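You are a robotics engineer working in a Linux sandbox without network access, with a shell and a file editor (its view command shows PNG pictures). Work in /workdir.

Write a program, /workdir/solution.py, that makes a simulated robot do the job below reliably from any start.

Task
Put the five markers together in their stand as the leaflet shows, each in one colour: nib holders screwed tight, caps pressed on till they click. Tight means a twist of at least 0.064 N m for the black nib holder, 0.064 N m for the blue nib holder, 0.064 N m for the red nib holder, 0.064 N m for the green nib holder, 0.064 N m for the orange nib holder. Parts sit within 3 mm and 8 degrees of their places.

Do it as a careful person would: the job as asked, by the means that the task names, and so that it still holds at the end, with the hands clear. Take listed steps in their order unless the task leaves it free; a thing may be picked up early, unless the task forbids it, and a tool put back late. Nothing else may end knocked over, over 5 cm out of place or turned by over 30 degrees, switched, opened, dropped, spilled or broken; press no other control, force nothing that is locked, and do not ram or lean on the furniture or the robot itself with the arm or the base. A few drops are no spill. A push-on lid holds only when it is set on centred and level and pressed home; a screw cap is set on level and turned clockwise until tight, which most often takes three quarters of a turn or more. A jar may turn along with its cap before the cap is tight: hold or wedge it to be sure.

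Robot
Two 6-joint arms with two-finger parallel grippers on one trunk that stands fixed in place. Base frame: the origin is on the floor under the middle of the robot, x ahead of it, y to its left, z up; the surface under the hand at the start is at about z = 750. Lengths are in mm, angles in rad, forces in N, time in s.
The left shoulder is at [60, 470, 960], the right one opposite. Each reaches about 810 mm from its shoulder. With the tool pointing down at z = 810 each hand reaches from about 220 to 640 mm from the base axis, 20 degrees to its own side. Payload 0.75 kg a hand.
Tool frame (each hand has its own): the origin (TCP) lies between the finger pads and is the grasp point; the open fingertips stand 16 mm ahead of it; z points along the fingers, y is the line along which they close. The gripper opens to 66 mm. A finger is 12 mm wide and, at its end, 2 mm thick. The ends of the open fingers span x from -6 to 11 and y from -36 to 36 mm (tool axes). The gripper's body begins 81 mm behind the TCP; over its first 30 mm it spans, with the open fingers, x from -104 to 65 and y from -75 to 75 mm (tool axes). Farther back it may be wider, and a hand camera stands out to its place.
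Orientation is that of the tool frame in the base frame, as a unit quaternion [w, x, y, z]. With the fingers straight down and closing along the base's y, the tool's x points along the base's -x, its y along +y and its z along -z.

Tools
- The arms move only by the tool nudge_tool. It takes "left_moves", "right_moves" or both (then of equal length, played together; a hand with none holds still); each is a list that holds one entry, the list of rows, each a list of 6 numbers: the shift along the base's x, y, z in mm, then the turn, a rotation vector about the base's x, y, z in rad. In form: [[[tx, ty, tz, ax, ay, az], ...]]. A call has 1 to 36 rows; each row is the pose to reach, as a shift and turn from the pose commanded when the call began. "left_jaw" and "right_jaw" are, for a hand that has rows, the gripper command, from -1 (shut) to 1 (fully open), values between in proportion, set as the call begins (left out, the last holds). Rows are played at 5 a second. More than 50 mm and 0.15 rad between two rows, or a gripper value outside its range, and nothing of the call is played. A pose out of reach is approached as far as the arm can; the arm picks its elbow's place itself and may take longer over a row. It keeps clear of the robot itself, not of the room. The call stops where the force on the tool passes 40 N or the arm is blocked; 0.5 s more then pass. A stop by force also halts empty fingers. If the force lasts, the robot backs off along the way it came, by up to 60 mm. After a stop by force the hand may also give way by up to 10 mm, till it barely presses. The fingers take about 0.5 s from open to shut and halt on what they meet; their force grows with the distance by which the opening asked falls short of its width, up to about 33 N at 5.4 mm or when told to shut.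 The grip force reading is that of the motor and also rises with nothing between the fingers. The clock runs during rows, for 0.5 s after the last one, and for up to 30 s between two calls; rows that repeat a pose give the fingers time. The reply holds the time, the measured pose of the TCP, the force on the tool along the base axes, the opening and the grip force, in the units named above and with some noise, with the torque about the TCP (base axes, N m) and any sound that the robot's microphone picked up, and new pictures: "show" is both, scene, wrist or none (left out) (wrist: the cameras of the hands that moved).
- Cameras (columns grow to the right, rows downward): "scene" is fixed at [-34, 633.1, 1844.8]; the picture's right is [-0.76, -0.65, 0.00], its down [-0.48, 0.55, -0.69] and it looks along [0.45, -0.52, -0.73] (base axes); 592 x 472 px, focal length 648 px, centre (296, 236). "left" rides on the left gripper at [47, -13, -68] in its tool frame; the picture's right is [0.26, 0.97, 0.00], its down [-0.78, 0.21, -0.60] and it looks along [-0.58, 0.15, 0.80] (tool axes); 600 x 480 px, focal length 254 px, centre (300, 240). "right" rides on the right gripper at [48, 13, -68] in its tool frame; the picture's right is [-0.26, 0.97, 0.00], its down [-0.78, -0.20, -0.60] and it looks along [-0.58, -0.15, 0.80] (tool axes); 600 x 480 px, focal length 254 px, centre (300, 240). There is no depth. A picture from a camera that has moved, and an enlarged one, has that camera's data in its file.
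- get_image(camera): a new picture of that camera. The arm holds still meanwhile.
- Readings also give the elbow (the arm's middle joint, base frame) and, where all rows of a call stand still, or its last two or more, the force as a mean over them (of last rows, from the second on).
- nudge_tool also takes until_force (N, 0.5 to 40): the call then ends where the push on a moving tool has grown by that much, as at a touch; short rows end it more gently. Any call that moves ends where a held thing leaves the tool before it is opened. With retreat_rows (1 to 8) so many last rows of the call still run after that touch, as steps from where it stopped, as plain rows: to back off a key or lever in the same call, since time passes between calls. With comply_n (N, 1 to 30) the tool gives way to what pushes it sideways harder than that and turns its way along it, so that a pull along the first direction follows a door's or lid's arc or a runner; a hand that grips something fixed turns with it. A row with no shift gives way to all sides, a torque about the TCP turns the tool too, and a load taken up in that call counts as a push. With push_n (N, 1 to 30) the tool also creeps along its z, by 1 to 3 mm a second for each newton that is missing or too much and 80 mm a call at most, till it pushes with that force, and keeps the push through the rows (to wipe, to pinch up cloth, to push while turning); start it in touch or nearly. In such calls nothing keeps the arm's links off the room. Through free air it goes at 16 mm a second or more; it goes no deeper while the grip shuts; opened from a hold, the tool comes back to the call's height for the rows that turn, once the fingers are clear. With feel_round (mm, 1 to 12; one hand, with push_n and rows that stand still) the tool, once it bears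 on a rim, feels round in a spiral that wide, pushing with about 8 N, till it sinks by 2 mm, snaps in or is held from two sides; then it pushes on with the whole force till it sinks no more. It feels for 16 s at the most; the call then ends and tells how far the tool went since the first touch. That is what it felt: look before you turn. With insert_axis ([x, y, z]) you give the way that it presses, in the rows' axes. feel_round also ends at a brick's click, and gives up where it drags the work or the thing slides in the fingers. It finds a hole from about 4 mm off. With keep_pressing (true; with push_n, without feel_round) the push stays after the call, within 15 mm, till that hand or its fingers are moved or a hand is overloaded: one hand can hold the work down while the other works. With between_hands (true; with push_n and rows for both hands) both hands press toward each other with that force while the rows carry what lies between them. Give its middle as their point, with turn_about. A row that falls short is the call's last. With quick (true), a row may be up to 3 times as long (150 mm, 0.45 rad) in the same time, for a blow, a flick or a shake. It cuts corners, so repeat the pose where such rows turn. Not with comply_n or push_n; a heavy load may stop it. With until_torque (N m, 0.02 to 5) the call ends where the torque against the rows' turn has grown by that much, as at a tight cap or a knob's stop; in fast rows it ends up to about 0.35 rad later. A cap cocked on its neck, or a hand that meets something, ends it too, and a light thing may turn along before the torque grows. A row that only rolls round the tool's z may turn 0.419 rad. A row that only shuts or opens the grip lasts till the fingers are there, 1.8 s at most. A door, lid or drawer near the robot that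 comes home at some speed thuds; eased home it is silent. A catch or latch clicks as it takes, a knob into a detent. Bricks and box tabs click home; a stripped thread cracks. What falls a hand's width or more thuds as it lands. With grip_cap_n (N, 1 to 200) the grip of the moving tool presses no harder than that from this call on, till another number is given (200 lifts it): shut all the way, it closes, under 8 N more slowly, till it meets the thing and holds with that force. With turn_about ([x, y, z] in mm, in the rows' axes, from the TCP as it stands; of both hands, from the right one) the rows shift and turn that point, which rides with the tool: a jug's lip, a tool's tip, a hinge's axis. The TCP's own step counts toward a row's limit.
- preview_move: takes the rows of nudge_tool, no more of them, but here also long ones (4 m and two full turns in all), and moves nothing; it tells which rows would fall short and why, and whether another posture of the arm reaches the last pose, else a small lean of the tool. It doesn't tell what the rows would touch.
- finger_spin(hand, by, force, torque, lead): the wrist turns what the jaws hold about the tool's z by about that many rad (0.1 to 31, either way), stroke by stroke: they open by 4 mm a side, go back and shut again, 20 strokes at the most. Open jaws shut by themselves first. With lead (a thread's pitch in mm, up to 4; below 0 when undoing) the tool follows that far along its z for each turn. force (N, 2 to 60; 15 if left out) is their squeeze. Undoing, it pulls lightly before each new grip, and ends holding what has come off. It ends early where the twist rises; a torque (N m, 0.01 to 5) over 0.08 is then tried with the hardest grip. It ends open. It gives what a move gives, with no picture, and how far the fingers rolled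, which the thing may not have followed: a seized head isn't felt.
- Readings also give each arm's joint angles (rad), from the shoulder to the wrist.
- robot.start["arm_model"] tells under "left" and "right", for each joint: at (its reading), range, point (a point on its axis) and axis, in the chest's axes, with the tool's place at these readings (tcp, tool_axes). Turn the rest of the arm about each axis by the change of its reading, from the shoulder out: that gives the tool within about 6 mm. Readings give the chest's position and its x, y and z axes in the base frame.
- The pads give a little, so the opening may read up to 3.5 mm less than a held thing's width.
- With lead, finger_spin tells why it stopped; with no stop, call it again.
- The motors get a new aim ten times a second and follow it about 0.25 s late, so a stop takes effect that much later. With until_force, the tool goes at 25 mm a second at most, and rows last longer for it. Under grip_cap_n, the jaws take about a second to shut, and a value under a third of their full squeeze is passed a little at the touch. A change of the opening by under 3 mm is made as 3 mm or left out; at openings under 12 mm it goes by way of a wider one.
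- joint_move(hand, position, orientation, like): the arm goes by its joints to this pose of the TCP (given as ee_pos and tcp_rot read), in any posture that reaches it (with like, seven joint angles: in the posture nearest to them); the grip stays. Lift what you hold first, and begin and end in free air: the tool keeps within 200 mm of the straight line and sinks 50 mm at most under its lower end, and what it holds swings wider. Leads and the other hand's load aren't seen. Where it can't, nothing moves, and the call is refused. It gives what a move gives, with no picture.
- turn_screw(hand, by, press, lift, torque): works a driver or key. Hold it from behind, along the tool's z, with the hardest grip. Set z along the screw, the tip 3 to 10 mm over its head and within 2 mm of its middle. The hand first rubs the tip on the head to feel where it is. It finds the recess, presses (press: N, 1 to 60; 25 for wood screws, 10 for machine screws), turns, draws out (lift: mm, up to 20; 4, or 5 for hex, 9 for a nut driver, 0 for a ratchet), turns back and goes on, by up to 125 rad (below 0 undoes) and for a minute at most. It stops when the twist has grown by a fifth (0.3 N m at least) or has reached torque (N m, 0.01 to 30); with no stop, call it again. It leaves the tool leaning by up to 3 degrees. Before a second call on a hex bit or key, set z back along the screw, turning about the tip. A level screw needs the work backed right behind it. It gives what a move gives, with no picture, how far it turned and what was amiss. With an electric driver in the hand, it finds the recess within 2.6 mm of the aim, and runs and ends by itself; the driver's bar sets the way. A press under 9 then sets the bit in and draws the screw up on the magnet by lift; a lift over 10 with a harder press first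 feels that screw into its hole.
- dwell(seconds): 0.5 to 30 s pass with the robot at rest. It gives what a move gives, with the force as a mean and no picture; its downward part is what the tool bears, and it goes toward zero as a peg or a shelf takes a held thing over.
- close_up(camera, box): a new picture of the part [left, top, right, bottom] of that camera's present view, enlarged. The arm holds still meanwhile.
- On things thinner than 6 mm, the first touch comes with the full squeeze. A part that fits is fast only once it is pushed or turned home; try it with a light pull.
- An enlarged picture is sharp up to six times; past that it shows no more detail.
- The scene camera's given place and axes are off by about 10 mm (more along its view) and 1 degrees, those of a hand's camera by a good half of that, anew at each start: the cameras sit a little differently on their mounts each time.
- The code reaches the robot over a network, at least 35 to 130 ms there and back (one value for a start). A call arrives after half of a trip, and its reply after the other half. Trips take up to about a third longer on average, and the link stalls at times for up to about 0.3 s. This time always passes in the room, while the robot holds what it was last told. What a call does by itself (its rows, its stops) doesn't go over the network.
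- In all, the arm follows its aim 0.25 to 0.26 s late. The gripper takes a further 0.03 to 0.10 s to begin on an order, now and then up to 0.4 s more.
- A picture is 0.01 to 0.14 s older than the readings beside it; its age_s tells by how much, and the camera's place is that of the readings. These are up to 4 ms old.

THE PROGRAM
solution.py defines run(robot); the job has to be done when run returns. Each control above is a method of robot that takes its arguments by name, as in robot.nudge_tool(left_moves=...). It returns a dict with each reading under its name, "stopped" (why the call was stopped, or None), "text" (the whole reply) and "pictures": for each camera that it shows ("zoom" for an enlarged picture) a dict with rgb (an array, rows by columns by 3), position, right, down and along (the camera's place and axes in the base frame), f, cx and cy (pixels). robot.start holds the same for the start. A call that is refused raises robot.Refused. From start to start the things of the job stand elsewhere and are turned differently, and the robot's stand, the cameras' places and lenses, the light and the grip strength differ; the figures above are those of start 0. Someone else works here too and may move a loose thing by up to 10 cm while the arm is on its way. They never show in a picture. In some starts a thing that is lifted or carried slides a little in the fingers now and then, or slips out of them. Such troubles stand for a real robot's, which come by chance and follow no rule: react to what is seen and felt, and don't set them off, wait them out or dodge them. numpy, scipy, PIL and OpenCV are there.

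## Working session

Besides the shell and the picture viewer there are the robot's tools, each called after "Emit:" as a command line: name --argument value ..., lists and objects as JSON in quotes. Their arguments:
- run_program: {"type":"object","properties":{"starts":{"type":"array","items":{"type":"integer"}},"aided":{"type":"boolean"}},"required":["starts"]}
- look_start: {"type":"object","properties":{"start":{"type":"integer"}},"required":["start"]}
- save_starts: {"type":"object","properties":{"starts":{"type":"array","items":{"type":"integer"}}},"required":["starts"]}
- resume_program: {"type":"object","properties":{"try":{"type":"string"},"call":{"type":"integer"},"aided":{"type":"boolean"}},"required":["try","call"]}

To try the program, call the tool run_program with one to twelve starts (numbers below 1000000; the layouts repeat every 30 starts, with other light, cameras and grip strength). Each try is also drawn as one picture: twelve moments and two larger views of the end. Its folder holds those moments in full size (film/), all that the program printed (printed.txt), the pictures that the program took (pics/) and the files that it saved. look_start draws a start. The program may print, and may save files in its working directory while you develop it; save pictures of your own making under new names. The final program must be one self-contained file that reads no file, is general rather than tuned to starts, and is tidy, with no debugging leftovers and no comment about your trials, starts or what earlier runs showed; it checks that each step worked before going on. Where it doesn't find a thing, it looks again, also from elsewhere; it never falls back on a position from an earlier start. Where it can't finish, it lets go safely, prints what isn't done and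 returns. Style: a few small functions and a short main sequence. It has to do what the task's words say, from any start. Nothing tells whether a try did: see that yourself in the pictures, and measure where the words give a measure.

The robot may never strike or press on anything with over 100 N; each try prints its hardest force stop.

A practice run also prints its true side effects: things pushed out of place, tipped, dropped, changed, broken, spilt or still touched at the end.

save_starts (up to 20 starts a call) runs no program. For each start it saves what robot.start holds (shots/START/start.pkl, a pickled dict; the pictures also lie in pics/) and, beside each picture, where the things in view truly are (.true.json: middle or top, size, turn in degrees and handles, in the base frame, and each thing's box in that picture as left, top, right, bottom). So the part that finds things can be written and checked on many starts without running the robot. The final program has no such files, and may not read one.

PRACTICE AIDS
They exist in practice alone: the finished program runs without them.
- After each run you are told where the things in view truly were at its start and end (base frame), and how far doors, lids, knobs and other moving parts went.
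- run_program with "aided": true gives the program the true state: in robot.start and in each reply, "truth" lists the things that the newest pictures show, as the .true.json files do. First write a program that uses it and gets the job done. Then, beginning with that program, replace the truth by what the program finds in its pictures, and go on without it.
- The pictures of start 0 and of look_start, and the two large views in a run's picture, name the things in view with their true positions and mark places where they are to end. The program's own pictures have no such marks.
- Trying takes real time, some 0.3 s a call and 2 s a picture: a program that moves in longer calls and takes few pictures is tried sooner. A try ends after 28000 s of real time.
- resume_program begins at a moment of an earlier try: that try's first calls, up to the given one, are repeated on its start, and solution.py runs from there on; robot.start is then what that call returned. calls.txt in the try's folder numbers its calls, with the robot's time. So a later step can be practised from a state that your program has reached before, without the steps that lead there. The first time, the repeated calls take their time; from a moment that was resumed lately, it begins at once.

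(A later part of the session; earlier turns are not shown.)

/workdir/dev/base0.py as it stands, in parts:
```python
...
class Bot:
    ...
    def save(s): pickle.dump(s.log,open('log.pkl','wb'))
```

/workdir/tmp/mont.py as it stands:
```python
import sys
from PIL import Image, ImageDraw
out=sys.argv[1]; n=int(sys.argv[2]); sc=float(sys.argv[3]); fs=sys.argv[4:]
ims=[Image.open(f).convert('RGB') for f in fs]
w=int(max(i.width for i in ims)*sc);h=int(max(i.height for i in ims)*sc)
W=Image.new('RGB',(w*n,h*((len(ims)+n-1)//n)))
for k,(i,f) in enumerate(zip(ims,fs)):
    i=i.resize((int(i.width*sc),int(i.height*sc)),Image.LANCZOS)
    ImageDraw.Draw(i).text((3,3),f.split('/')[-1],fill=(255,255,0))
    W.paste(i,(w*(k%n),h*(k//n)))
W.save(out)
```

View /workdir/tmp/m.png

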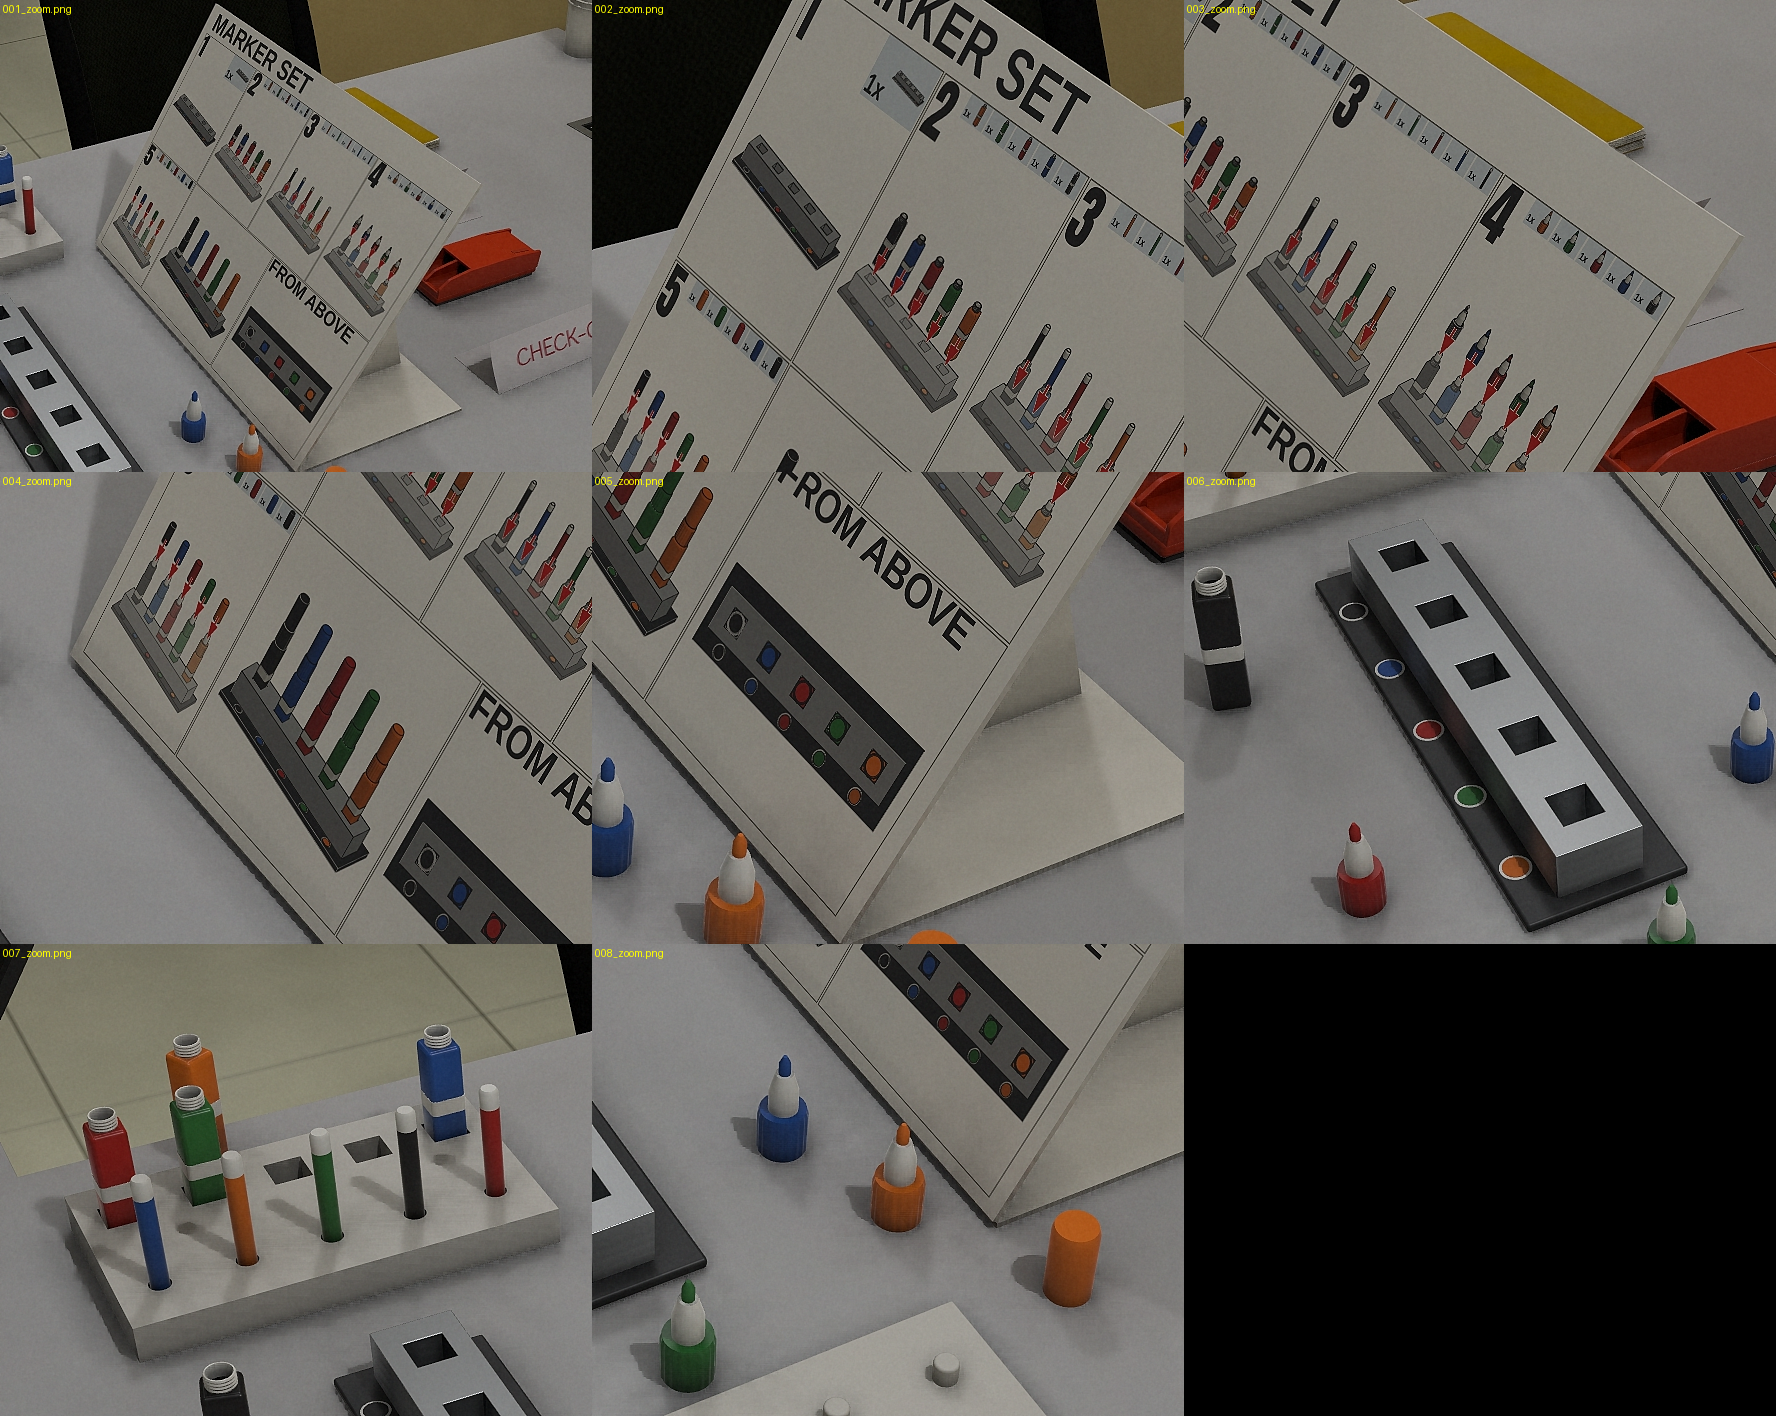

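```bash
cd /workdir; rm tmp/m.png; d=runs/004_start5/pics; ls $d | grep png | tr '\n' ' '; python3 tmp/mont.py tmp/m.png 3 1 $d/001_left.png $d/002_left.png $d/003_right.png $d/004_left.png $d/006_left.png $d/008_left.png $d/011_left.png $d/013_left.png $d/026_right.png
```

```text
000_left.png 000_right.png 000_scene.png 001_left.png 001_right.png 002_left.png 002_right.png 003_left.png 003_right.png 006_left.png 008_left.png 010_left.png 013_left.png 015_left.png 018_left.png 020_left.png 023_left.png 025_left.png 028_left.png 030_left.png 033_left.png 035_left.png 109_right.png 111_right.png 114_right.png 116_right.png 118_right.png 121_right.png 123_right.png 126_right.png 128_right.png 130_right.png 133_right.png 135_right.png 138_right.png Traceback (most recent call last):
  File "/workdir/tmp/mont.py", line 4, in <module>
    ims=[Image.open(f).convert('RGB') for f in fs]
         ~~~~~~~~~~^^^
    fp = builtins.open(filename, "rb")
FileNotFoundError: [Errno 2] No such file or directory: 'runs/004_start5/pics/004_left.png'
```

View /workdir/tmp/m.png

```text
The path /workdir/tmp/m.png does not exist. Please provide a valid path.
```

```bash
cd /workdir; d=runs/004_start5/pics; head -12 runs/004_start5/calls.txt; python3 tmp/mont.py tmp/m.png 3 1 $d/001_left.png $d/002_left.png $d/003_right.png $d/006_left.png $d/010_left.png $d/015_left.png $d/023_left.png $d/028_left.png $d/121_right.png
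```

```text
1 1.2 s nudge_tool
2 2.4 s nudge_tool
3 3.6 s nudge_tool
4 5.5 s nudge_tool
5 6.2 s nudge_tool
6 7.5 s nudge_tool
7 8.3 s nudge_tool
8 10.3 s nudge_tool
9 11.1 s nudge_tool
10 12.3 s nudge_tool
11 13.3 s nudge_tool
12 14.5 s nudge_tool
```

View /workdir/tmp/m.png

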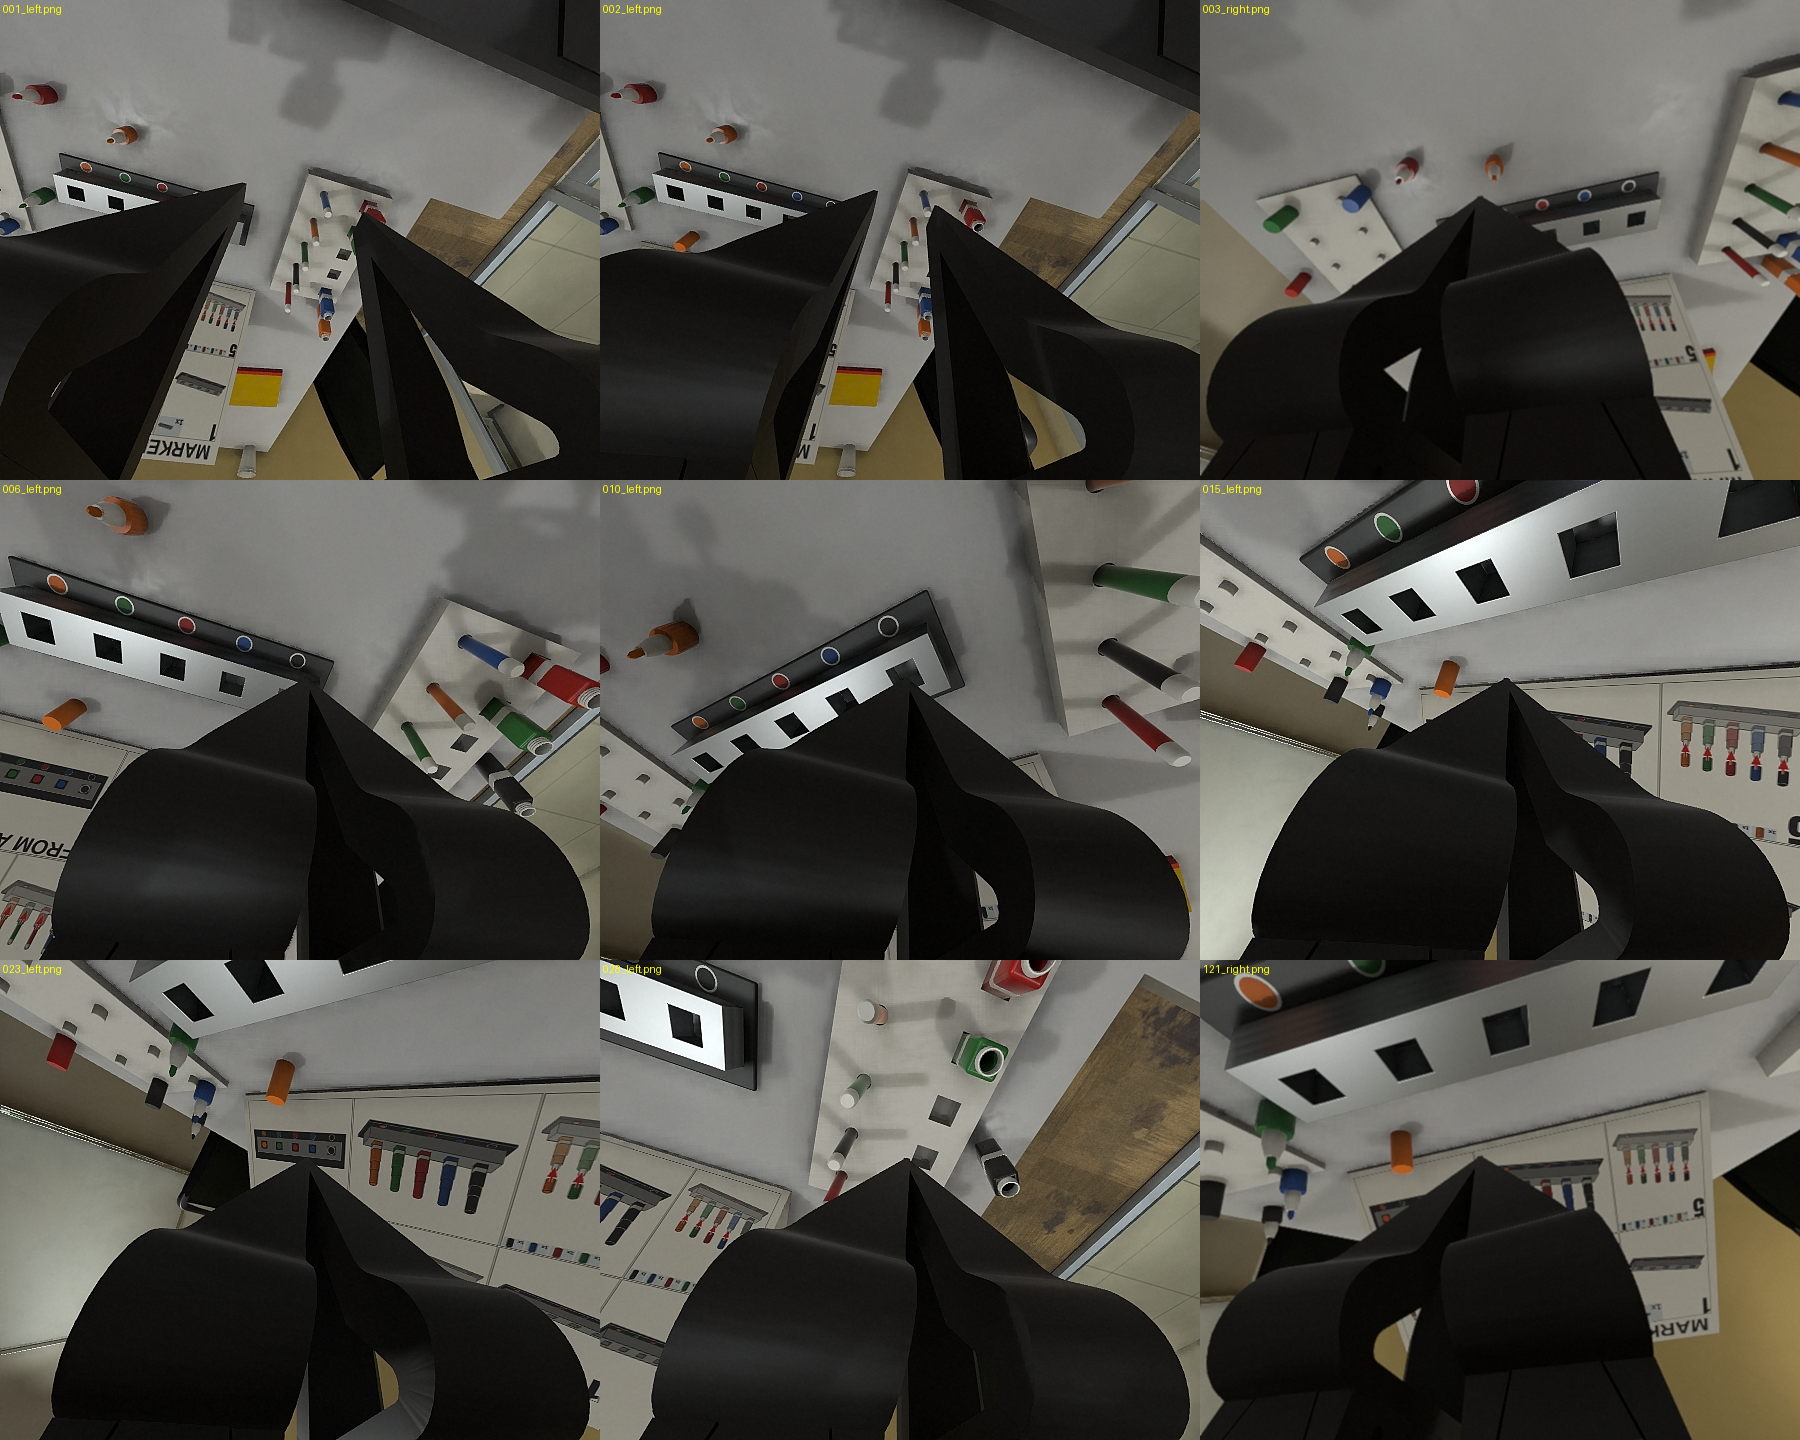

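```bash
cd /workdir; cat > dev/kin.py <<'E'
import numpy as np
from scipy.spatial.transform import Rotation as Rot
J6=[0,1,3,4,5,6]
class Kin:
    def __init__(s,start,h):
        m=start['arm_model'][h]; s.at=np.array(m['at'])[J6]; s.pt=np.array(m['point'])[J6]+[0,0,960]; s.ax=np.array(m['axis'])[J6]
        s.ax/=np.linalg.norm(s.ax,axis=1)[:,None]
        s.tcp=np.array(m['tcp'])+[0,0,960]; s.R=Rot.from_matrix(np.array(m['tool_axes']).T).as_matrix(); s.range=np.array(m['range'])[J6]
    def fk(s,q):
        R=np.eye(3);t=np.zeros(3);A=[];P=[]
        Rs=Rot.from_rotvec(s.ax*(q-s.at)[:,None]).as_matrix()
        for i in range(6):
            A.append(R@s.ax[i]);P.append(R@s.pt[i]+t)
            t=t+R@(s.pt[i]-Rs[i]@s.pt[i]);R=R@Rs[i]
        p=R@s.tcp+t;A=np.array(A)
        return p,R@s.R,np.vstack([np.cross(A,p-np.array(P)).T,A.T])
    def ik(s,p,R,q):
        q=q.copy()
        for _ in range(40):
            p1,R1,J=s.fk(q);e=np.r_[p-p1,200*Rot.from_matrix(R@R1.T).as_rotvec()];J[3:]*=200
            if np.abs(e).max()<1e-3:break
            q+=np.linalg.solve(J.T@J+4*np.eye(6),J.T@e)
        return q
def pose(r,h):
    q=r[h+'_tcp_rot']; return np.array(r[h+'_ee_pos']),Rot.from_quat([*q[1:],q[0]]).as_matrix()
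E
cat > tmp/a1.py <<'E'
import sys,pickle; sys.path.insert(0,'dev')
from kin import *
np.set_printoptions(suppress=True,linewidth=200,precision=2)
L=pickle.load(open('runs/004_start5/log.pkl','rb'))
h='left';K=Kin(L[0],h)
pc,Rc=pose(L[0],h)
for i,r in enumerate(L[:91]):
    kw=r['call'][1]
    if h+'_moves' in kw:
        d=np.array(kw[h+'_moves'][0][-1]);pc=pc+d[:3];Rc=Rot.from_rotvec(d[3:]).as_matrix()@Rc
    q=np.array(r[h+'_joint angles'])[J6];p,R,J=K.fk(q);pr,Rr=pose(r,h)
    tau=J[:3].T@np.array(r[h+'_force'])/1000+J[3:].T@np.array(r[h+'_moment'])
    if i==30: pc,Rc=pr.copy(),Rr.copy()
    qc=K.ik(pc,Rc,q)
    if i<14 or (i>29 and i<72):print(i,'fkerr',np.round(p-pr,1),'q',q if i<14 else np.round(1000*(q-qp)).astype(int),'lag',np.round(1000*(qc-q)).astype(int),'tau',tau)
    qp=q
print([l['text'][:200] for l in L if not l['text'].startswith('time')][:5]); print(L[14]['text'][-400:]); print(L[20]['text'][-300:])
print(np.diff([l['wall'] for l in L])[:40])
E
python3 tmp/a1.py
```

```text
0 fkerr [-0.   0.  -0.2] q [0.87 0.09 1.34 0.   1.73 0.87] lag [ 0  0  0  0  0 -1] tau [ 0.06 -0.56 -0.18  0.04  0.25  0.  ]
1 fkerr [ 0.   0.1 -0.2] q [0.87 0.09 1.34 0.   1.73 0.87] lag [ 0  0  0 -1  0 -1] tau [ 0.12 -0.1   0.3  -0.05  0.27  0.01]
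2 fkerr [-0.1  0.  -0.2] q [0.87 0.09 1.34 0.   1.73 0.87] lag [ 0  0  0  0  0 -1] tau [-0.08  0.21 -0.13  0.05 -0.04 -0.04]
3 fkerr [-0.1  0.1 -0.2] q [0.87 0.09 1.34 0.   1.73 0.87] lag [ 0  0  0 -1  0 -1] tau [ 0.49 -0.01  0.52  0.15  0.34  0.04]
4 fkerr [ 0.7  0.6 -1. ] q [0.79 0.61 1.04 0.   1.5  0.79] lag [  1  11 -27  -1   4   0] tau [-0.21  2.12  5.39 -0.06  4.02  0.02]
5 fkerr [0.3 0.2 0.2] q [0.79 0.63 1.01 0.   1.5  0.78] lag [  0  11 -27  -4   8   0] tau [0.15 1.89 5.27 0.04 4.   0.04]
6 fkerr [ 0.2  0.7 -0.5] q [0.68 0.72 1.   0.   1.42 0.68] lag [  1  15 -38  -3  14  -2] tau [-0.24  1.91  5.38 -0.03  4.19  0.01]
7 fkerr [0.2 0.2 0.2] q [0.68 0.73 0.99 0.   1.42 0.68] lag [  2  11 -30  -6  12  -4] tau [-0.5   1.86  5.48 -0.16  4.08  0.02]
8 fkerr [-0.1 -0.3  0.7] q [ 0.68  0.73  0.98  0.01  1.43 -0.11] lag [  3   5 -13 -13   3   1] tau [ 0.13  0.05  0.82 -0.09  0.61 -0.03]
9 fkerr [0.5 0.5 0. ] q [ 0.68  0.73  0.98  0.    1.43 -0.12] lag [  9  -2  -5 -15  -2   9] tau [-0.32 -1.7  -2.28 -0.01 -1.25  0.01]
10 fkerr [-0.5  0.2 -0.3] q [ 0.78  0.69  1.21  0.    0.92 -0.02] lag [  5 -25  -6 -21  -8  22] tau [-0.04  0.17 -4.85  0.08 -3.75  0.03]
11 fkerr [0.5 0.3 0.1] q [ 0.77  0.67  1.21  0.01  0.91 -0.01] lag [  4 -25  -9 -20  -3  18] tau [ 0.38  1.25 -3.56  0.14 -3.07  0.  ]
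12 fkerr [0.4 0.2 0.3] q [ 0.78  0.66  1.31 -0.    0.55 -0.  ] lag [  9 -22 -11 -31   1  35] tau [ 0.25  0.99 -4.17 -0.07 -2.79 -0.09]
13 fkerr [ 0.1 -0.   0.4] q [ 0.79  0.66  1.31 -0.01  0.56  0.01] lag [  7 -20 -17 -28   1  27] tau [-0.33  2.99  1.15  0.05 -0.08  0.08]
30 fkerr [0.2 0.4 0.2] q [ 590  620 -639  -46 -583  891] lag [ 1  1 -2 -1  1  2] tau [0.02 0.28 3.17 0.12 2.23 0.06]
31 fkerr [-0.1  0.   0.3] q [ 0  2  0 -1 -7  2] lag [ 0  2 -6  1 10 -2] tau [-1.06  0.98  4.65 -0.07  2.84  0.04]
32 fkerr [-0.1  0.1 -0.2] q [ 0  2 -2  0  0  0] lag [-2  2 -8  2 12 -4] tau [0.07 1.11 4.64 0.07 2.77 0.02]
33 fkerr [-0.2  0.   0.1] q [ 0  1 -3  0  0  0] lag [ -3   4 -10   4  14  -7] tau [ 0.4   0.87  4.52  0.11  2.67 -0.  ]
34 fkerr [-0.1  0.1  0.3] q [ 0  4 -7  0  3 -2] lag [-5  2 -7  5 13 -7] tau [ 0.01  1.25  4.57 -0.01  2.62 -0.04]
35 fkerr [-0.5  0.2 -0.1] q [ 0  0  0  0  2 -1] lag [ -6   5 -12   7  13  -8] tau [ 0.17  1.2   4.46 -0.01  2.58 -0.07]
36 fkerr [-0.2  0.1 -0.3] q [-2  5 -7  1  2 -4] lag [ -5   2 -10   7  13  -7] tau [ 0.67  0.58  4.46  0.1   2.74 -0.04]
37 fkerr [0.8 0.3 0.5] q [-2  0 -2  2  0  0] lag [-2  0 -3  4 11 -4] tau [ 0.15  1.03  3.67  0.05  2.14 -0.02]
38 fkerr [0.7 0.4 0.5] q [0 0 0 0 0 0] lag [-1 -3  2  2  9 -2] tau [-0.31 -0.95 -0.21 -0.02  0.18  0.02]
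39 fkerr [0.7 0.4 0.6] q [0 0 0 0 0 2] lag [ 1 -5  6  1  7 -2] tau [ 0.19 -1.24 -1.12  0.09 -0.35  0.04]
40 fkerr [ 0.6  0.5 -0.3] q [ 0  2  3 -2 -2  2] lag [  2 -10   8   1   7  -1] tau [-0.2  -1.8  -3.38  0.04 -1.7   0.09]
41 fkerr [ 0.4  0.6 -0.9] q [ 0  0  7 -1 -3  1] lag [  4 -12   5   1   8   0] tau [ 0.07 -1.44 -3.46  0.08 -1.85  0.08]
42 fkerr [0.6 0.4 0.8] q [ 0 -2  0  0  0  2] lag [  5 -13   9   0   6   0] tau [-0.15 -1.16 -3.34  0.03 -1.82  0.07]
43 fkerr [-0.1 -0.2  0.4] q [ 4  0  4 -2 -2  4] lag [  2 -15  10   0   6  -1] tau [-0.34 -0.56 -3.21  0.02 -1.87  0.1 ]
44 fkerr [-0.   0.3  0.2] q [ 0  0  3 -2  0  3] lag [  4 -18  11   1   4  -2] tau [-0.47 -0.67 -3.68 -0.03 -2.21  0.08]
45 fkerr [0.3 0.1 0.5] q [ 2  0  2 -2 -2  2] lag [  3 -20  14   1   4  -1] tau [-0.29 -0.74 -4.01 -0.02 -2.36  0.05]
46 fkerr [ 0.1 -0.1  0.4] q [ 1  0  5 -1 -2  2] lag [  4 -23  13   1   4  -1] tau [-0.09 -0.34 -3.97  0.04 -2.43  0.1 ]
47 fkerr [ 0.   0.5 -0.4] q [0 0 2 0 0 0] lag [  2 -20   7   2   6  -3] tau [ 0.12 -0.41 -3.49  0.04 -2.12  0.05]
48 fkerr [ 0.2  0.3 -0.4] q [ 0  0  0  0 -1  0] lag [  1 -18   2   4   9  -6] tau [-0.08  0.36 -2.14 -0.05 -1.44 -0.  ]
49 fkerr [ 0.2  0.3 -0.5] q [0 0 0 0 0 0] lag [ -1 -15  -2   5  11  -8] tau [-0.19  1.68  1.33 -0.1   0.39 -0.06]
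50 fkerr [ 0.1  0.4 -0.7] q [ 0  0  0  0  0 -2] lag [ -2 -13  -7   7  13  -9] tau [-0.01  1.2   1.18 -0.05  0.38 -0.06]
51 fkerr [0.  0.2 0.5] q [ 0 -2  0  1  0 -2] lag [ -3 -13  -2   7  11  -9] tau [ 0.37  2.03  2.66  0.01  1.19 -0.07]
52 fkerr [-0.2  0.1  0.4] q [-1  0  0  2  0 -5] lag [ -4 -16   2   6   9  -6] tau [ 0.19  0.44 -1.5  -0.11 -1.03 -0.08]
53 fkerr [-0.3 -0.2  0.2] q [0 0 0 2 0 0] lag [ -5 -18   7   5   7  -8] tau [ 0.46 -0.17 -2.45 -0.02 -1.48 -0.05]
54 fkerr [-0.2 -0.2  0.3] q [ 0  0  2  0 -2  0] lag [ -7 -21   9   6   7 -10] tau [ 0.78 -0.37 -3.93  0.01 -2.39 -0.06]
55 fkerr [ 0.   0.5 -0.1] q [-4  0  7  2 -2 -5] lag [ -4 -23   7   6   7  -7] tau [ 0.81 -0.04 -4.12  0.03 -2.59 -0.05]
56 fkerr [ 0.2  0.  -0.2] q [-2  0  2  1 -2 -4] lag [ -3 -26   9   6   7  -5] tau [ 0.54  0.37 -4.05 -0.03 -2.65 -0.06]
57 fkerr [ 0.1 -0.2 -0.3] q [0 0 0 0 0 0] lag [ -2 -23   5   5   9  -3] tau [ 0.38  1.14 -1.91  0.05 -1.58 -0.  ]
58 fkerr [ 0.2 -0.3  0.7] q [ 0 -2  0  0  0  0] lag [ -1 -19   0   3  11  -1] tau [-0.55  1.16 -0.09 -0.05 -0.37  0.03]
59 fkerr [ 0.1 -0.3  0.5] q [0 0 0 0 0 2] lag [  1 -16  -4   2  13  -1] tau [-0.46  1.36 -0.27  0.03 -0.55  0.09]
60 fkerr [-0.3 -0.   0.2] q [0 0 0 0 2 2] lag [  2 -14  -9   1  13  -1] tau [-0.64  2.44  2.45  0.    0.91  0.06]
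61 fkerr [-0.2  0.1 -0.1] q [ 2  0 -4 -3  4  3] lag [  2 -11  -9   3  11  -2] tau [-0.71  2.32  3.42  0.    1.58  0.07]
62 fkerr [0.2 0.7 0. ] q [ 0  0 -3  0  1  2] lag [  3  -9 -11   2  12  -2] tau [-0.31  2.31  3.75  0.1   1.77  0.1 ]
63 fkerr [-0.7 -0.1 -0.1] q [ 4  0 -7 -2  2  3] lag [ 0 -6 -8  2 12 -3] tau [-0.62  2.18  4.17  0.03  2.13  0.09]
64 fkerr [-0.5 -0.4  0.5] q [ 0  0 -2  0  0  0] lag [  2  -4 -11   1  14   0] tau [-0.42  1.89  3.81  0.06  1.93  0.09]
65 fkerr [ 0.1 -0.3  0.5] q [ 1  0 -7 -2  4  4] lag [ 2 -1 -8  2 12 -2] tau [-0.35  1.63  4.46  0.09  2.49  0.07]
66 fkerr [0.5 0.3 0.6] q [ 0  0 -5  0  1  2] lag [ 3  1 -8  1 13 -2] tau [-0.61  0.99  4.5   0.03  2.65  0.06]
67 fkerr [0.5 0.6 0.6] q [ 0  0  0 -1  0  0] lag [ 2 -1 -3  3 11 -4] tau [ 0.22 -0.56  0.47  0.13  0.5   0.07]
68 fkerr [0.6 0.6 0.6] q [0 0 0 0 0 0] lag [ 1 -4  1  4  9 -6] tau [ 0.02 -0.5  -0.85  0.01 -0.31  0.02]
69 fkerr [0.6 0.5 0.7] q [0 0 0 0 0 0] lag [-1 -6  6  5  7 -9] tau [-0.09 -1.08 -1.26 -0.04 -0.45 -0.01]
70 fkerr [0.5 0.6 0.7] q [ 0  0  1  0 -1 -2] lag [-2 -9  9  7  6 -9] tau [ 0.32 -0.86 -2.21 -0.05 -1.17 -0.06]
71 fkerr [0.5 0.5 0.8] q [ 0  0  0  1  0 -2] lag [ -2 -10   8   6   9  -7] tau [ 0.23 -0.42 -1.33 -0.07 -0.87 -0.08]
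[]
, -0.003, 1.0, -0.007]
right_force: [3.4, 5.4, 1.8]
right_moment: [-0.13, 0.04, -0.02]
right_gripper_width: 0.0
right_grasp_force: 26.1
right_joint angles: [0.974, 0.6, 0.0, 0.892, 0.002, 1.667, 0.967]
right_elbow: [182.9, -288.9, 1173.9]
left joints allow a turn about the tool's z of: [4.014, -1.92]
chest position: [0.0, -0.1, 960.1]
chest axes: [[1.0, 0.0, 0.0], [0.0, 1.0, 0.0], [0.0, 0.0, 1.0]]
dth: 0.0
right_grasp_force: 26.3
right_joint angles: [0.974, 0.599, 0.0, 0.894, 0.002, 1.667, 0.967]
right_elbow: [183.1, -290.1, 1174.1]
left joints allow a turn about the tool's z of: [3.316, -2.618]
chest position: [0.0, -0.1, 960.1]
chest axes: [[1.0, 0.0, 0.0], [0.0, 1.0, 0.0], [0.0, 0.0, 1.0]]
[1.58 1.39 1.53 0.93 1.14 0.65 1.03 1.15 0.91 0.71 1.09 0.67 0.99 1.29 1.51 2.5  1.12 1.38 1.32 0.96 1.07 2.24 1.55 1.35 1.18 1.39 1.33 1.91 1.05 2.65 0.86 0.7  0.68 0.59 0.61 0.59 0.58 0.99 0.69
 0.68]
```

```bash
cd /workdir; cat > dev/vis0.py <<'E'
import json,numpy as np,cv2
from PIL import Image
from scipy.spatial.transform import Rotation as Rot
np.set_printoptions(suppress=True,linewidth=200,precision=2)
class Pic:
    def __init__(s,fn):
        j=json.load(open(fn[:-4]+'.json')); s.rgb=np.array(Image.open(fn).convert('RGB')); s.p=np.array(j['position']); s.R=Rot.from_matrix(np.array([j['right'],j['down'],j['along']]).T).as_matrix(); s.f=j['f']; s.c=np.array([j['cx'],j['cy']])
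    def proj(s,P):
        X=(np.array(P,float)-s.p)@s.R; return X[...,:2]/X[...,2:]*s.f+s.c
    def ray(s,uv):
        u=(np.array(uv,float)-s.c)/s.f; return np.concatenate([u,np.ones_like(u[...,:1])],-1)@s.R.T
    def back(s,uv,z):
        d=s.ray(uv); return s.p+d*((z-s.p[2])/d[...,2:])
E
cat > tmp/a2.py <<'E'
import sys; sys.path.insert(0,'dev')
from vis0 import *
from scipy.optimize import least_squares
D='runs/002_start6/pics/'
a,b,c,l=[Pic(D+f'00{i}_zoom.png') for i in (6,7,8,1)]
s0=Pic(D+'000_scene.png')
obs=[(b,(141,236),(406,160,845)),(b,(231,212),(458,160,845)),(b,(319,190),(510,160,845)),(b,(405,168),(562,160,845)),(b,(488,146),(614,160,845)),(b,(102,170),(406,240,843)),(b,(436,87),(614,240,843)),(a,(26,103),(394,-18,838)),(a,(170,352),(406,-197,805)),(a,(571,221),(626,-202,805)),(s0,(487,336),(740,-492,805)),(s0,(372,400),(518,-502,789))]
p0,R0=a.p.copy(),a.R.copy()
def res(x):
    for k in (a,b,c,l,s0): k.p=p0+x[:3];k.R=Rot.from_rotvec(x[3:]/57.3).as_matrix()@R0
    return np.r_[np.concatenate([k.proj(P)-u for k,u,P in obs]),x[:3]/12,x[3:]]
r=least_squares(res,np.zeros(6));print(r.x,res(r.x))
for z in (750,755):print('base',z,a.back([(131,106),(264,71),(502,393),(346,455)],z).tolist().__repr__()[:0],a.back([(131,106),(264,71),(502,393),(346,455)],z)[:,:2].ravel())
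print('blockbot',a.back([(373,423),(457,392)],755).ravel())
for z in (778,781,784):
    print('top',z,a.back([(164,67),(240,46),(458,352),(372,386)],z)[:,:2].ravel())
    print(' sock',a.back([(194,79),(229,68),(245,88),(209,99),(361,324),(402,311),(421,339),(379,354)],z)[:,:2].ravel())
print('dots',a.back([(169,139),(205,196),(244,258),(286,324),(331,395)],755)[:,:2].ravel())
print('tray',b.back([(138,414),(560,296)],750).ravel(),b.back([(65,254),(133,383),(560,265),(478,160)],775).ravel())
print('leaf',l.back([(97,246),(296,467)],750).ravel())
for u,y in (((216,4),110),((481,182),-310)):
    d=l.ray(u);print(l.p+d*(y-l.p[1])/d[1])
print('plate',s0.back([(242,358),(386,309),(425,370),(272,437)],756).ravel())
print('pegs',s0.back([(263,367),(374,321),(315,394),(346,381)],764).ravel())
print('table edge',s0.back([(310,471),(591,338),(130,471),(78,190),(100,160),(285,137),(591,72)],750).ravel())
E
python3 tmp/a2.py
```

```text
[  2.11 -14.87  -3.01  -0.21   0.84   0.66] [-0.89 -0.78 -0.11 -0.17  0.08 -0.9  -0.22 -0.99  0.1  -0.47 -0.06  0.98  0.95  1.57 -0.08  0.95  1.26 -0.67 -1.09  0.25  0.21 -0.06  0.03  1.17  0.18 -1.24 -0.25 -0.21  0.84  0.66]
base 750  [ 473.96   65.66  559.68   61.22  561.7  -248.66  472.67 -250.85]
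base 755  [ 472.24   59.34  557.38   54.93  559.39 -252.86  470.96 -255.03]
blockbot [ 491.97 -241.72  755.    539.29 -241.81  755.  ]
top 778 [ 494.98   57.2   543.64   56.01  542.39 -236.94  493.59 -238.65]
 sock [ 506.67   37.8   529.31   38.37  530.32   15.71  507.44   15.56  507.28 -196.31  530.2  -197.25  529.87 -220.1   506.24 -220.07]
top 781 [ 493.82   53.29  542.27   52.1   541.03 -239.61  492.44 -241.31]
 sock [ 505.46   33.97  528.     34.54  529.01   11.98  506.23   11.83  506.07 -199.15  528.89 -200.09  528.56 -222.84  505.03 -222.81]
top 784 [ 492.66   49.39  540.9    48.2   539.66 -242.28  491.28 -243.97]
 sock [ 504.25   30.15  526.7    30.72  527.7     8.25  505.02    8.1   504.85 -201.98  527.58 -202.92  527.25 -225.58  503.82 -225.55]
dots [ 481.41   18.96  481.3   -39.24  481.12  -98.12  481.16 -156.43  481.13 -214.49]
tray [380.38 130.6  750.   641.32 127.91 750.  ] [379.96 272.41 775.   380.38 125.83 775.   640.58 123.89 775.   644.01 258.13 775.  ]
leaf [ 685.4   130.7   750.    690.19 -282.9   750.  ]
[ 820.51  110.   1025.01]
[ 813.51 -310.   1033.11]
plate [ 384.26 -317.75  756.    657.74 -334.16  756.    639.65 -474.28  756.    369.77 -469.71  756.  ]
pegs [ 406.   -355.82  764.    618.56 -354.2   764.    457.18 -438.48  764.    511.83 -439.53  764.  ]
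table edge [ 397.05 -537.26  750.    936.76 -545.58  750.    171.79 -423.74  750.    223.1   321.77  750.    296.43  434.72  750.    768.42  321.46  750.   1839.24  241.99  750.  ]
```

```bash
cd /workdir; cat >> dev/vis0.py <<'E'
def seg(a,b,n,pol=0):
    a,b=np.array(a,float),np.array(b,float); t=(np.arange(n)+.5)/n*.86+.07
    return np.c_[a+t[:,None]*(b-a),np.tile((b-a)/np.linalg.norm(b-a),(n,1)),np.full(n,pol)]
def rect(cx,cy,hx,hy,z,nx,ny,pol=0):
    c=[(cx-hx,cy-hy,z),(cx+hx,cy-hy,z),(cx+hx,cy+hy,z),(cx-hx,cy+hy,z)]
    return np.vstack([seg(c[i],c[(i+1)%4],(nx,ny)[i%2],pol) for i in range(4)])
def circ(cx,cy,z,r,n,pol=0):
    a=np.arange(n)*2*np.pi/n
    return np.c_[cx+r*np.cos(a),cy+r*np.sin(a),np.full(n,z),-np.sin(a),np.cos(a),np.zeros(n),np.full(n,pol)]
def profiles(img,uv,n,L,step=1.):
    t=np.arange(-L,L+step/2,step); tg=np.c_[-n[:,1],n[:,0]]; out=0
    for k in (-1,0,1):
        g=((uv+k*tg)[:,None]+t[None,:,None]*n[:,None]-.5).astype(np.float32)
        out=out+cv2.remap(img,g[...,0],g[...,1],cv2.INTER_LINEAR,borderMode=cv2.BORDER_REPLICATE)/3
    return t,out
def search(img,uv,n,pol,L):
    t,pr=profiles(img,uv,n,L+2); d=(pr[:,2:]-pr[:,:-2]); t=t[1:-1]
    g=np.linalg.norm(d,axis=2); g=np.where(pol[:,None]*d.sum(2)>0,0,g)
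    w=g*np.exp(-.5*(t/L)**2); i=w[:,1:-1].argmax(1)+1; k=np.arange(len(i))
    a,b,c=g[k,i-1],g[k,i],g[k,i+1]; ok=(b>=a)&(b>=c)&(b>12)
    return t[i]+np.clip(.5*(a-c)/np.minimum(a-2*b+c,-1e-6),-.5,.5),ok,b
E
cat > tmp/a3.py <<'E'
import sys,glob,pickle; sys.path.insert(0,'dev')
from vis0 import *
from kin import *
from scipy.optimize import least_squares
D='runs/004_start5/'
L=pickle.load(open(D+'log.pkl','rb'))
G0=np.array([58,11.8,32,24,145,45,155,5,-35,8.,5.3])
def model(G):
    pitch,hs,zt,hx,hy,bx,by,zb,dx,r,zd=G;E=[]
    for i in range(-2,3): E+=[rect(0,i*pitch,hs,hs,zt,5,5,-1),circ(dx,i*pitch,zd,r,16,1)]
    E+=[rect(0,0,hx,hy,zt,6,25),rect(0,0,bx,by,zb,8,25,-1)]
    return np.vstack(E)
def fmask(h):
    fs=sorted(glob.glob(D+f'pics/*_{h}.png'))[3:]
    m=np.median([np.array(Image.open(f).convert('L')) for f in fs],0)<45
    return cv2.dilate(m.astype(np.uint8),np.ones((9,9)))>0
def vis(P,C,G):
    ok=np.ones(len(P),bool)
    for z in np.linspace(8,G[2],6):
        Q=P+(C-P)*((z-P[:,2])/(C[2]-P[:,2]))[:,None]; ok&=~((P[:,2]<z-1)&(abs(Q[:,0])<G[3]+3)&(abs(Q[:,1])<G[4]+3))
    near=((P[:,0]<-G[5]+.1)&(C[0]<-G[5]))|((P[:,1]>G[6]-.1)&(C[1]>G[6]))|((P[:,1]<-G[6]+.1)&(C[1]<-G[6]))
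    return ok&~near
out=[];rng=np.random.default_rng(0);S0=np.array([515,0,750.])
for h in ('left','right'):
    M=fmask(h);fs=sorted(glob.glob(D+f'pics/*_{h}.png'));ls=[l for l in L if h in l['pictures']]
    for f,l in list(zip(fs,ls))[3:]:
        p=Pic(f);p0,R0=p.p-S0,p.R.copy();E=model(G0);img=p.rgb.astype(np.float32);gray=img.mean(2)
        def setp(x): p.p=p0+x[:3];p.R=R0@Rot.from_rotvec(x[3:]/57.3).as_matrix()
        x=np.zeros(6);Ev=E[vis(E[:,:3],p0,G0)];X=np.zeros((1,6))
        for sg,bl,N in ((1,4,30000),(.3,3,6000),(.15,2,6000),(.07,1.5,4000),(.03,1,3000)):
            g=cv2.GaussianBlur(gray,(0,0),bl);gy,gx=np.gradient(g);m=np.hypot(gx,gy)+6/bl;GG=np.dstack([gx/m,gy/m])*~M[...,None]
            X=X[rng.integers(len(X),size=N)]+rng.normal(size=(N,6))*[8,8,8,3,3,3]*sg
            sc=[]
            for Xc in np.array_split(X,N//3000):
                Rs=R0@Rot.from_rotvec(Xc[:,3:]/57.3).as_matrix();Q=(Ev[None,:,:3]-p0-Xc[:,None,:3])@Rs;T=Ev[None,:,3:6]@Rs
                uv=Q[...,:2]/Q[...,2:];t=T[...,:2]-uv*T[...,2:];t/=np.linalg.norm(t,axis=2,keepdims=True);uv=(uv*p.f+p.c-.5).astype(np.float32);uv[Q[...,2]<5]=-9
                gg=cv2.remap(GG.astype(np.float32),uv[...,0],uv[...,1],cv2.INTER_LINEAR);d=-gg[...,0]*t[...,1]+gg[...,1]*t[...,0]
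                sc.append(np.where(Ev[:,6]==0,abs(d)**3*.5,-Ev[:,6]*d**3).sum(1))
            X=X[np.argsort(-np.concatenate(sc))[:40]]
        x=X[0];imgs=cv2.GaussianBlur(img,(0,0),.7)
        for LL in (5,4,3,2,2,2):
            setp(x);uv=p.proj(E[:,:3]);t=p.proj(E[:,:3]+.1*E[:,3:6])-uv;t/=np.linalg.norm(t,axis=1)[:,None];n=np.c_[-t[:,1],t[:,0]]
            d,ok,_=search(imgs,uv,n,E[:,6],LL);ui=np.clip(uv.astype(int),0,[599,479])
            ok&=vis(E[:,:3],p.p,G0)&(uv>4).all(1)&(uv<[596,476]).all(1)&~M[ui[:,1],ui[:,0]]&((E[:,:3]-p.p)@p.R[:,2]>5)
            tg=uv+d[:,None]*n
            def res(x): setp(x);return np.r_[((p.proj(E[ok,:3])-tg[ok])*n[ok]).sum(1),x/[30,30,30,10,10,10]]
            x=least_squares(res,x,loss='soft_l1',f_scale=.5).x
        r=res(x);print(f[-13:],ok.sum(),np.median(abs(r)).round(2),x[:3],R0@x[3:],x[3:])
        out.append(dict(h=h,f=f,l=l,p0=p0,R0=R0,x=x,ok=ok,tg=tg,n=n))
        im=p.rgb.copy()
        for u,o in zip(p.proj(E[:,:3]),ok):
            if abs(u).max()<2000: cv2.circle(im,tuple(int(v) for v in u),1,(0,255,0) if o else (255,0,0),-1)
        Image.fromarray(im[:300]).save('tmp/o_'+f.split('/')[-1])
pickle.dump(out,open('tmp/pnp.pkl','wb'))
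E
rm -f tmp/o_*; python3 tmp/a3.py; python3 tmp/mont.py tmp/m.png 5 .6 tmp/o_*
```

```text
/003_left.png 215 0.25 [ 3.7   5.94 -6.15] [-1.23  2.61  2.36] [ 2.87  0.95 -2.18]
/006_left.png 198 0.33 [ 5.23  2.83 -0.27] [-1.02  3.2   3.38] [ 3.34  1.89 -2.82]
/008_left.png 167 0.39 [-1.15  5.2  -3.87] [-2.22  1.06  3.36] [ 1.59  0.51 -3.82]
/010_left.png 165 0.2 [ 6.71  5.55 -3.55] [-2.47  4.29  3.46] [ 2.44 -1.39 -5.35]
/013_left.png 217 0.29 [ 3.17  4.   -3.65] [-2.22  3.75  4.1 ] [ 1.71  1.4  -5.56]
/015_left.png 156 0.55 [ 5.98  4.52 -4.29] [-2.55  4.35  4.09] [ 1.68  2.64 -5.69]
/018_left.png 102 0.23 [ 6.99  4.94 -7.19] [-1.85  2.26  4.74] [ 1.9   4.36 -2.9 ]
/020_left.png 153 0.3 [ 3.2   4.73 -3.46] [-3.09  4.54  3.19] [-1.57  1.01 -6.07]
/023_left.png 56 0.14 [ 5.25  6.28 -7.77] [-2.78  2.75  4.18] [-0.16  3.96 -4.13]
/025_left.png 119 0.21 [ 3.31  6.14 -8.82] [-2.69  2.66  3.84] [ 0.62  2.93 -4.49]
/028_left.png 62 0.2 [-1.78  5.65 -4.22] [-3.33  1.27  3.8 ] [ 2.05 -0.   -4.79]
/030_left.png 0 0.0 [ 0. -0.  0.] [-0.  0. -0.] [0. 0. 0.]
/033_left.png 17 0.26 [ 40.98  -1.65 -32.07] [-9.07 -1.37 -6.86] [  1.04 -11.41   0.1 ]
/035_left.png 17 0.24 [-1.44 14.87 -0.74] [-5.57 -0.09 16.28] [ -4.08   6.6  -15.35]
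003_right.png 105 0.53 [  3.33 -12.66 -11.01] [ 4.79 -0.68  3.06] [0.48 5.69 0.38]
109_right.png 166 0.65 [-2.95  4.99 -2.53] [ 1.99 -1.    1.3 ] [-0.46  2.53  0.25]
111_right.png 173 0.26 [-11.25   8.38  -3.3 ] [ 1.02 -3.22  0.94] [-2.86  2.    0.32]
114_right.png 168 0.47 [-6.59  4.07 -2.75] [ 1.6  -1.05  1.03] [-1.7   1.3  -0.34]
116_right.png 182 0.35 [-8.86  5.6  -0.28] [ 1.13 -1.44  0.88] [-1.73  0.98 -0.4 ]
118_right.png 116 0.26 [-9.68  5.05  0.08] [ 1.13 -1.76  0.84] [-1.95  1.08 -0.36]
121_right.png 132 0.63 [-9.36  9.22 -1.36] [ 0.95 -0.92  1.84] [-0.44  2.18  0.43]
123_right.png 127 0.2 [-8.71  0.55 -0.61] [ 0.7  -1.89 -0.33] [-1.39 -0.6  -1.36]
126_right.png 44 0.25 [-10.44   3.55   3.8 ] [ 1.01 -0.71  1.09] [-0.95  1.31  0.32]
128_right.png 128 0.37 [-8.65  7.79  1.05] [ 1.09 -1.15  1.42] [-1.22  1.75  0.  ]
130_right.png 66 0.58 [-7.36 -3.84 -5.39] [ 2.61 -2.73  1.41] [-1.98  3.42  0.77]
133_right.png 0 0.0 [-0.  0.  0.] [-0.  0. -0.] [ 0. -0. -0.]
135_right.png 19 0.17 [ 23.    16.79 -30.48] [ 2.93 -0.11  2.58] [ 0.64  3.83 -0.39]
138_right.png 44 0.45 [ 18.61   5.29 -53.51] [ 0.2   0.44 -5.57] [ 0.12 -2.95  4.75]
```

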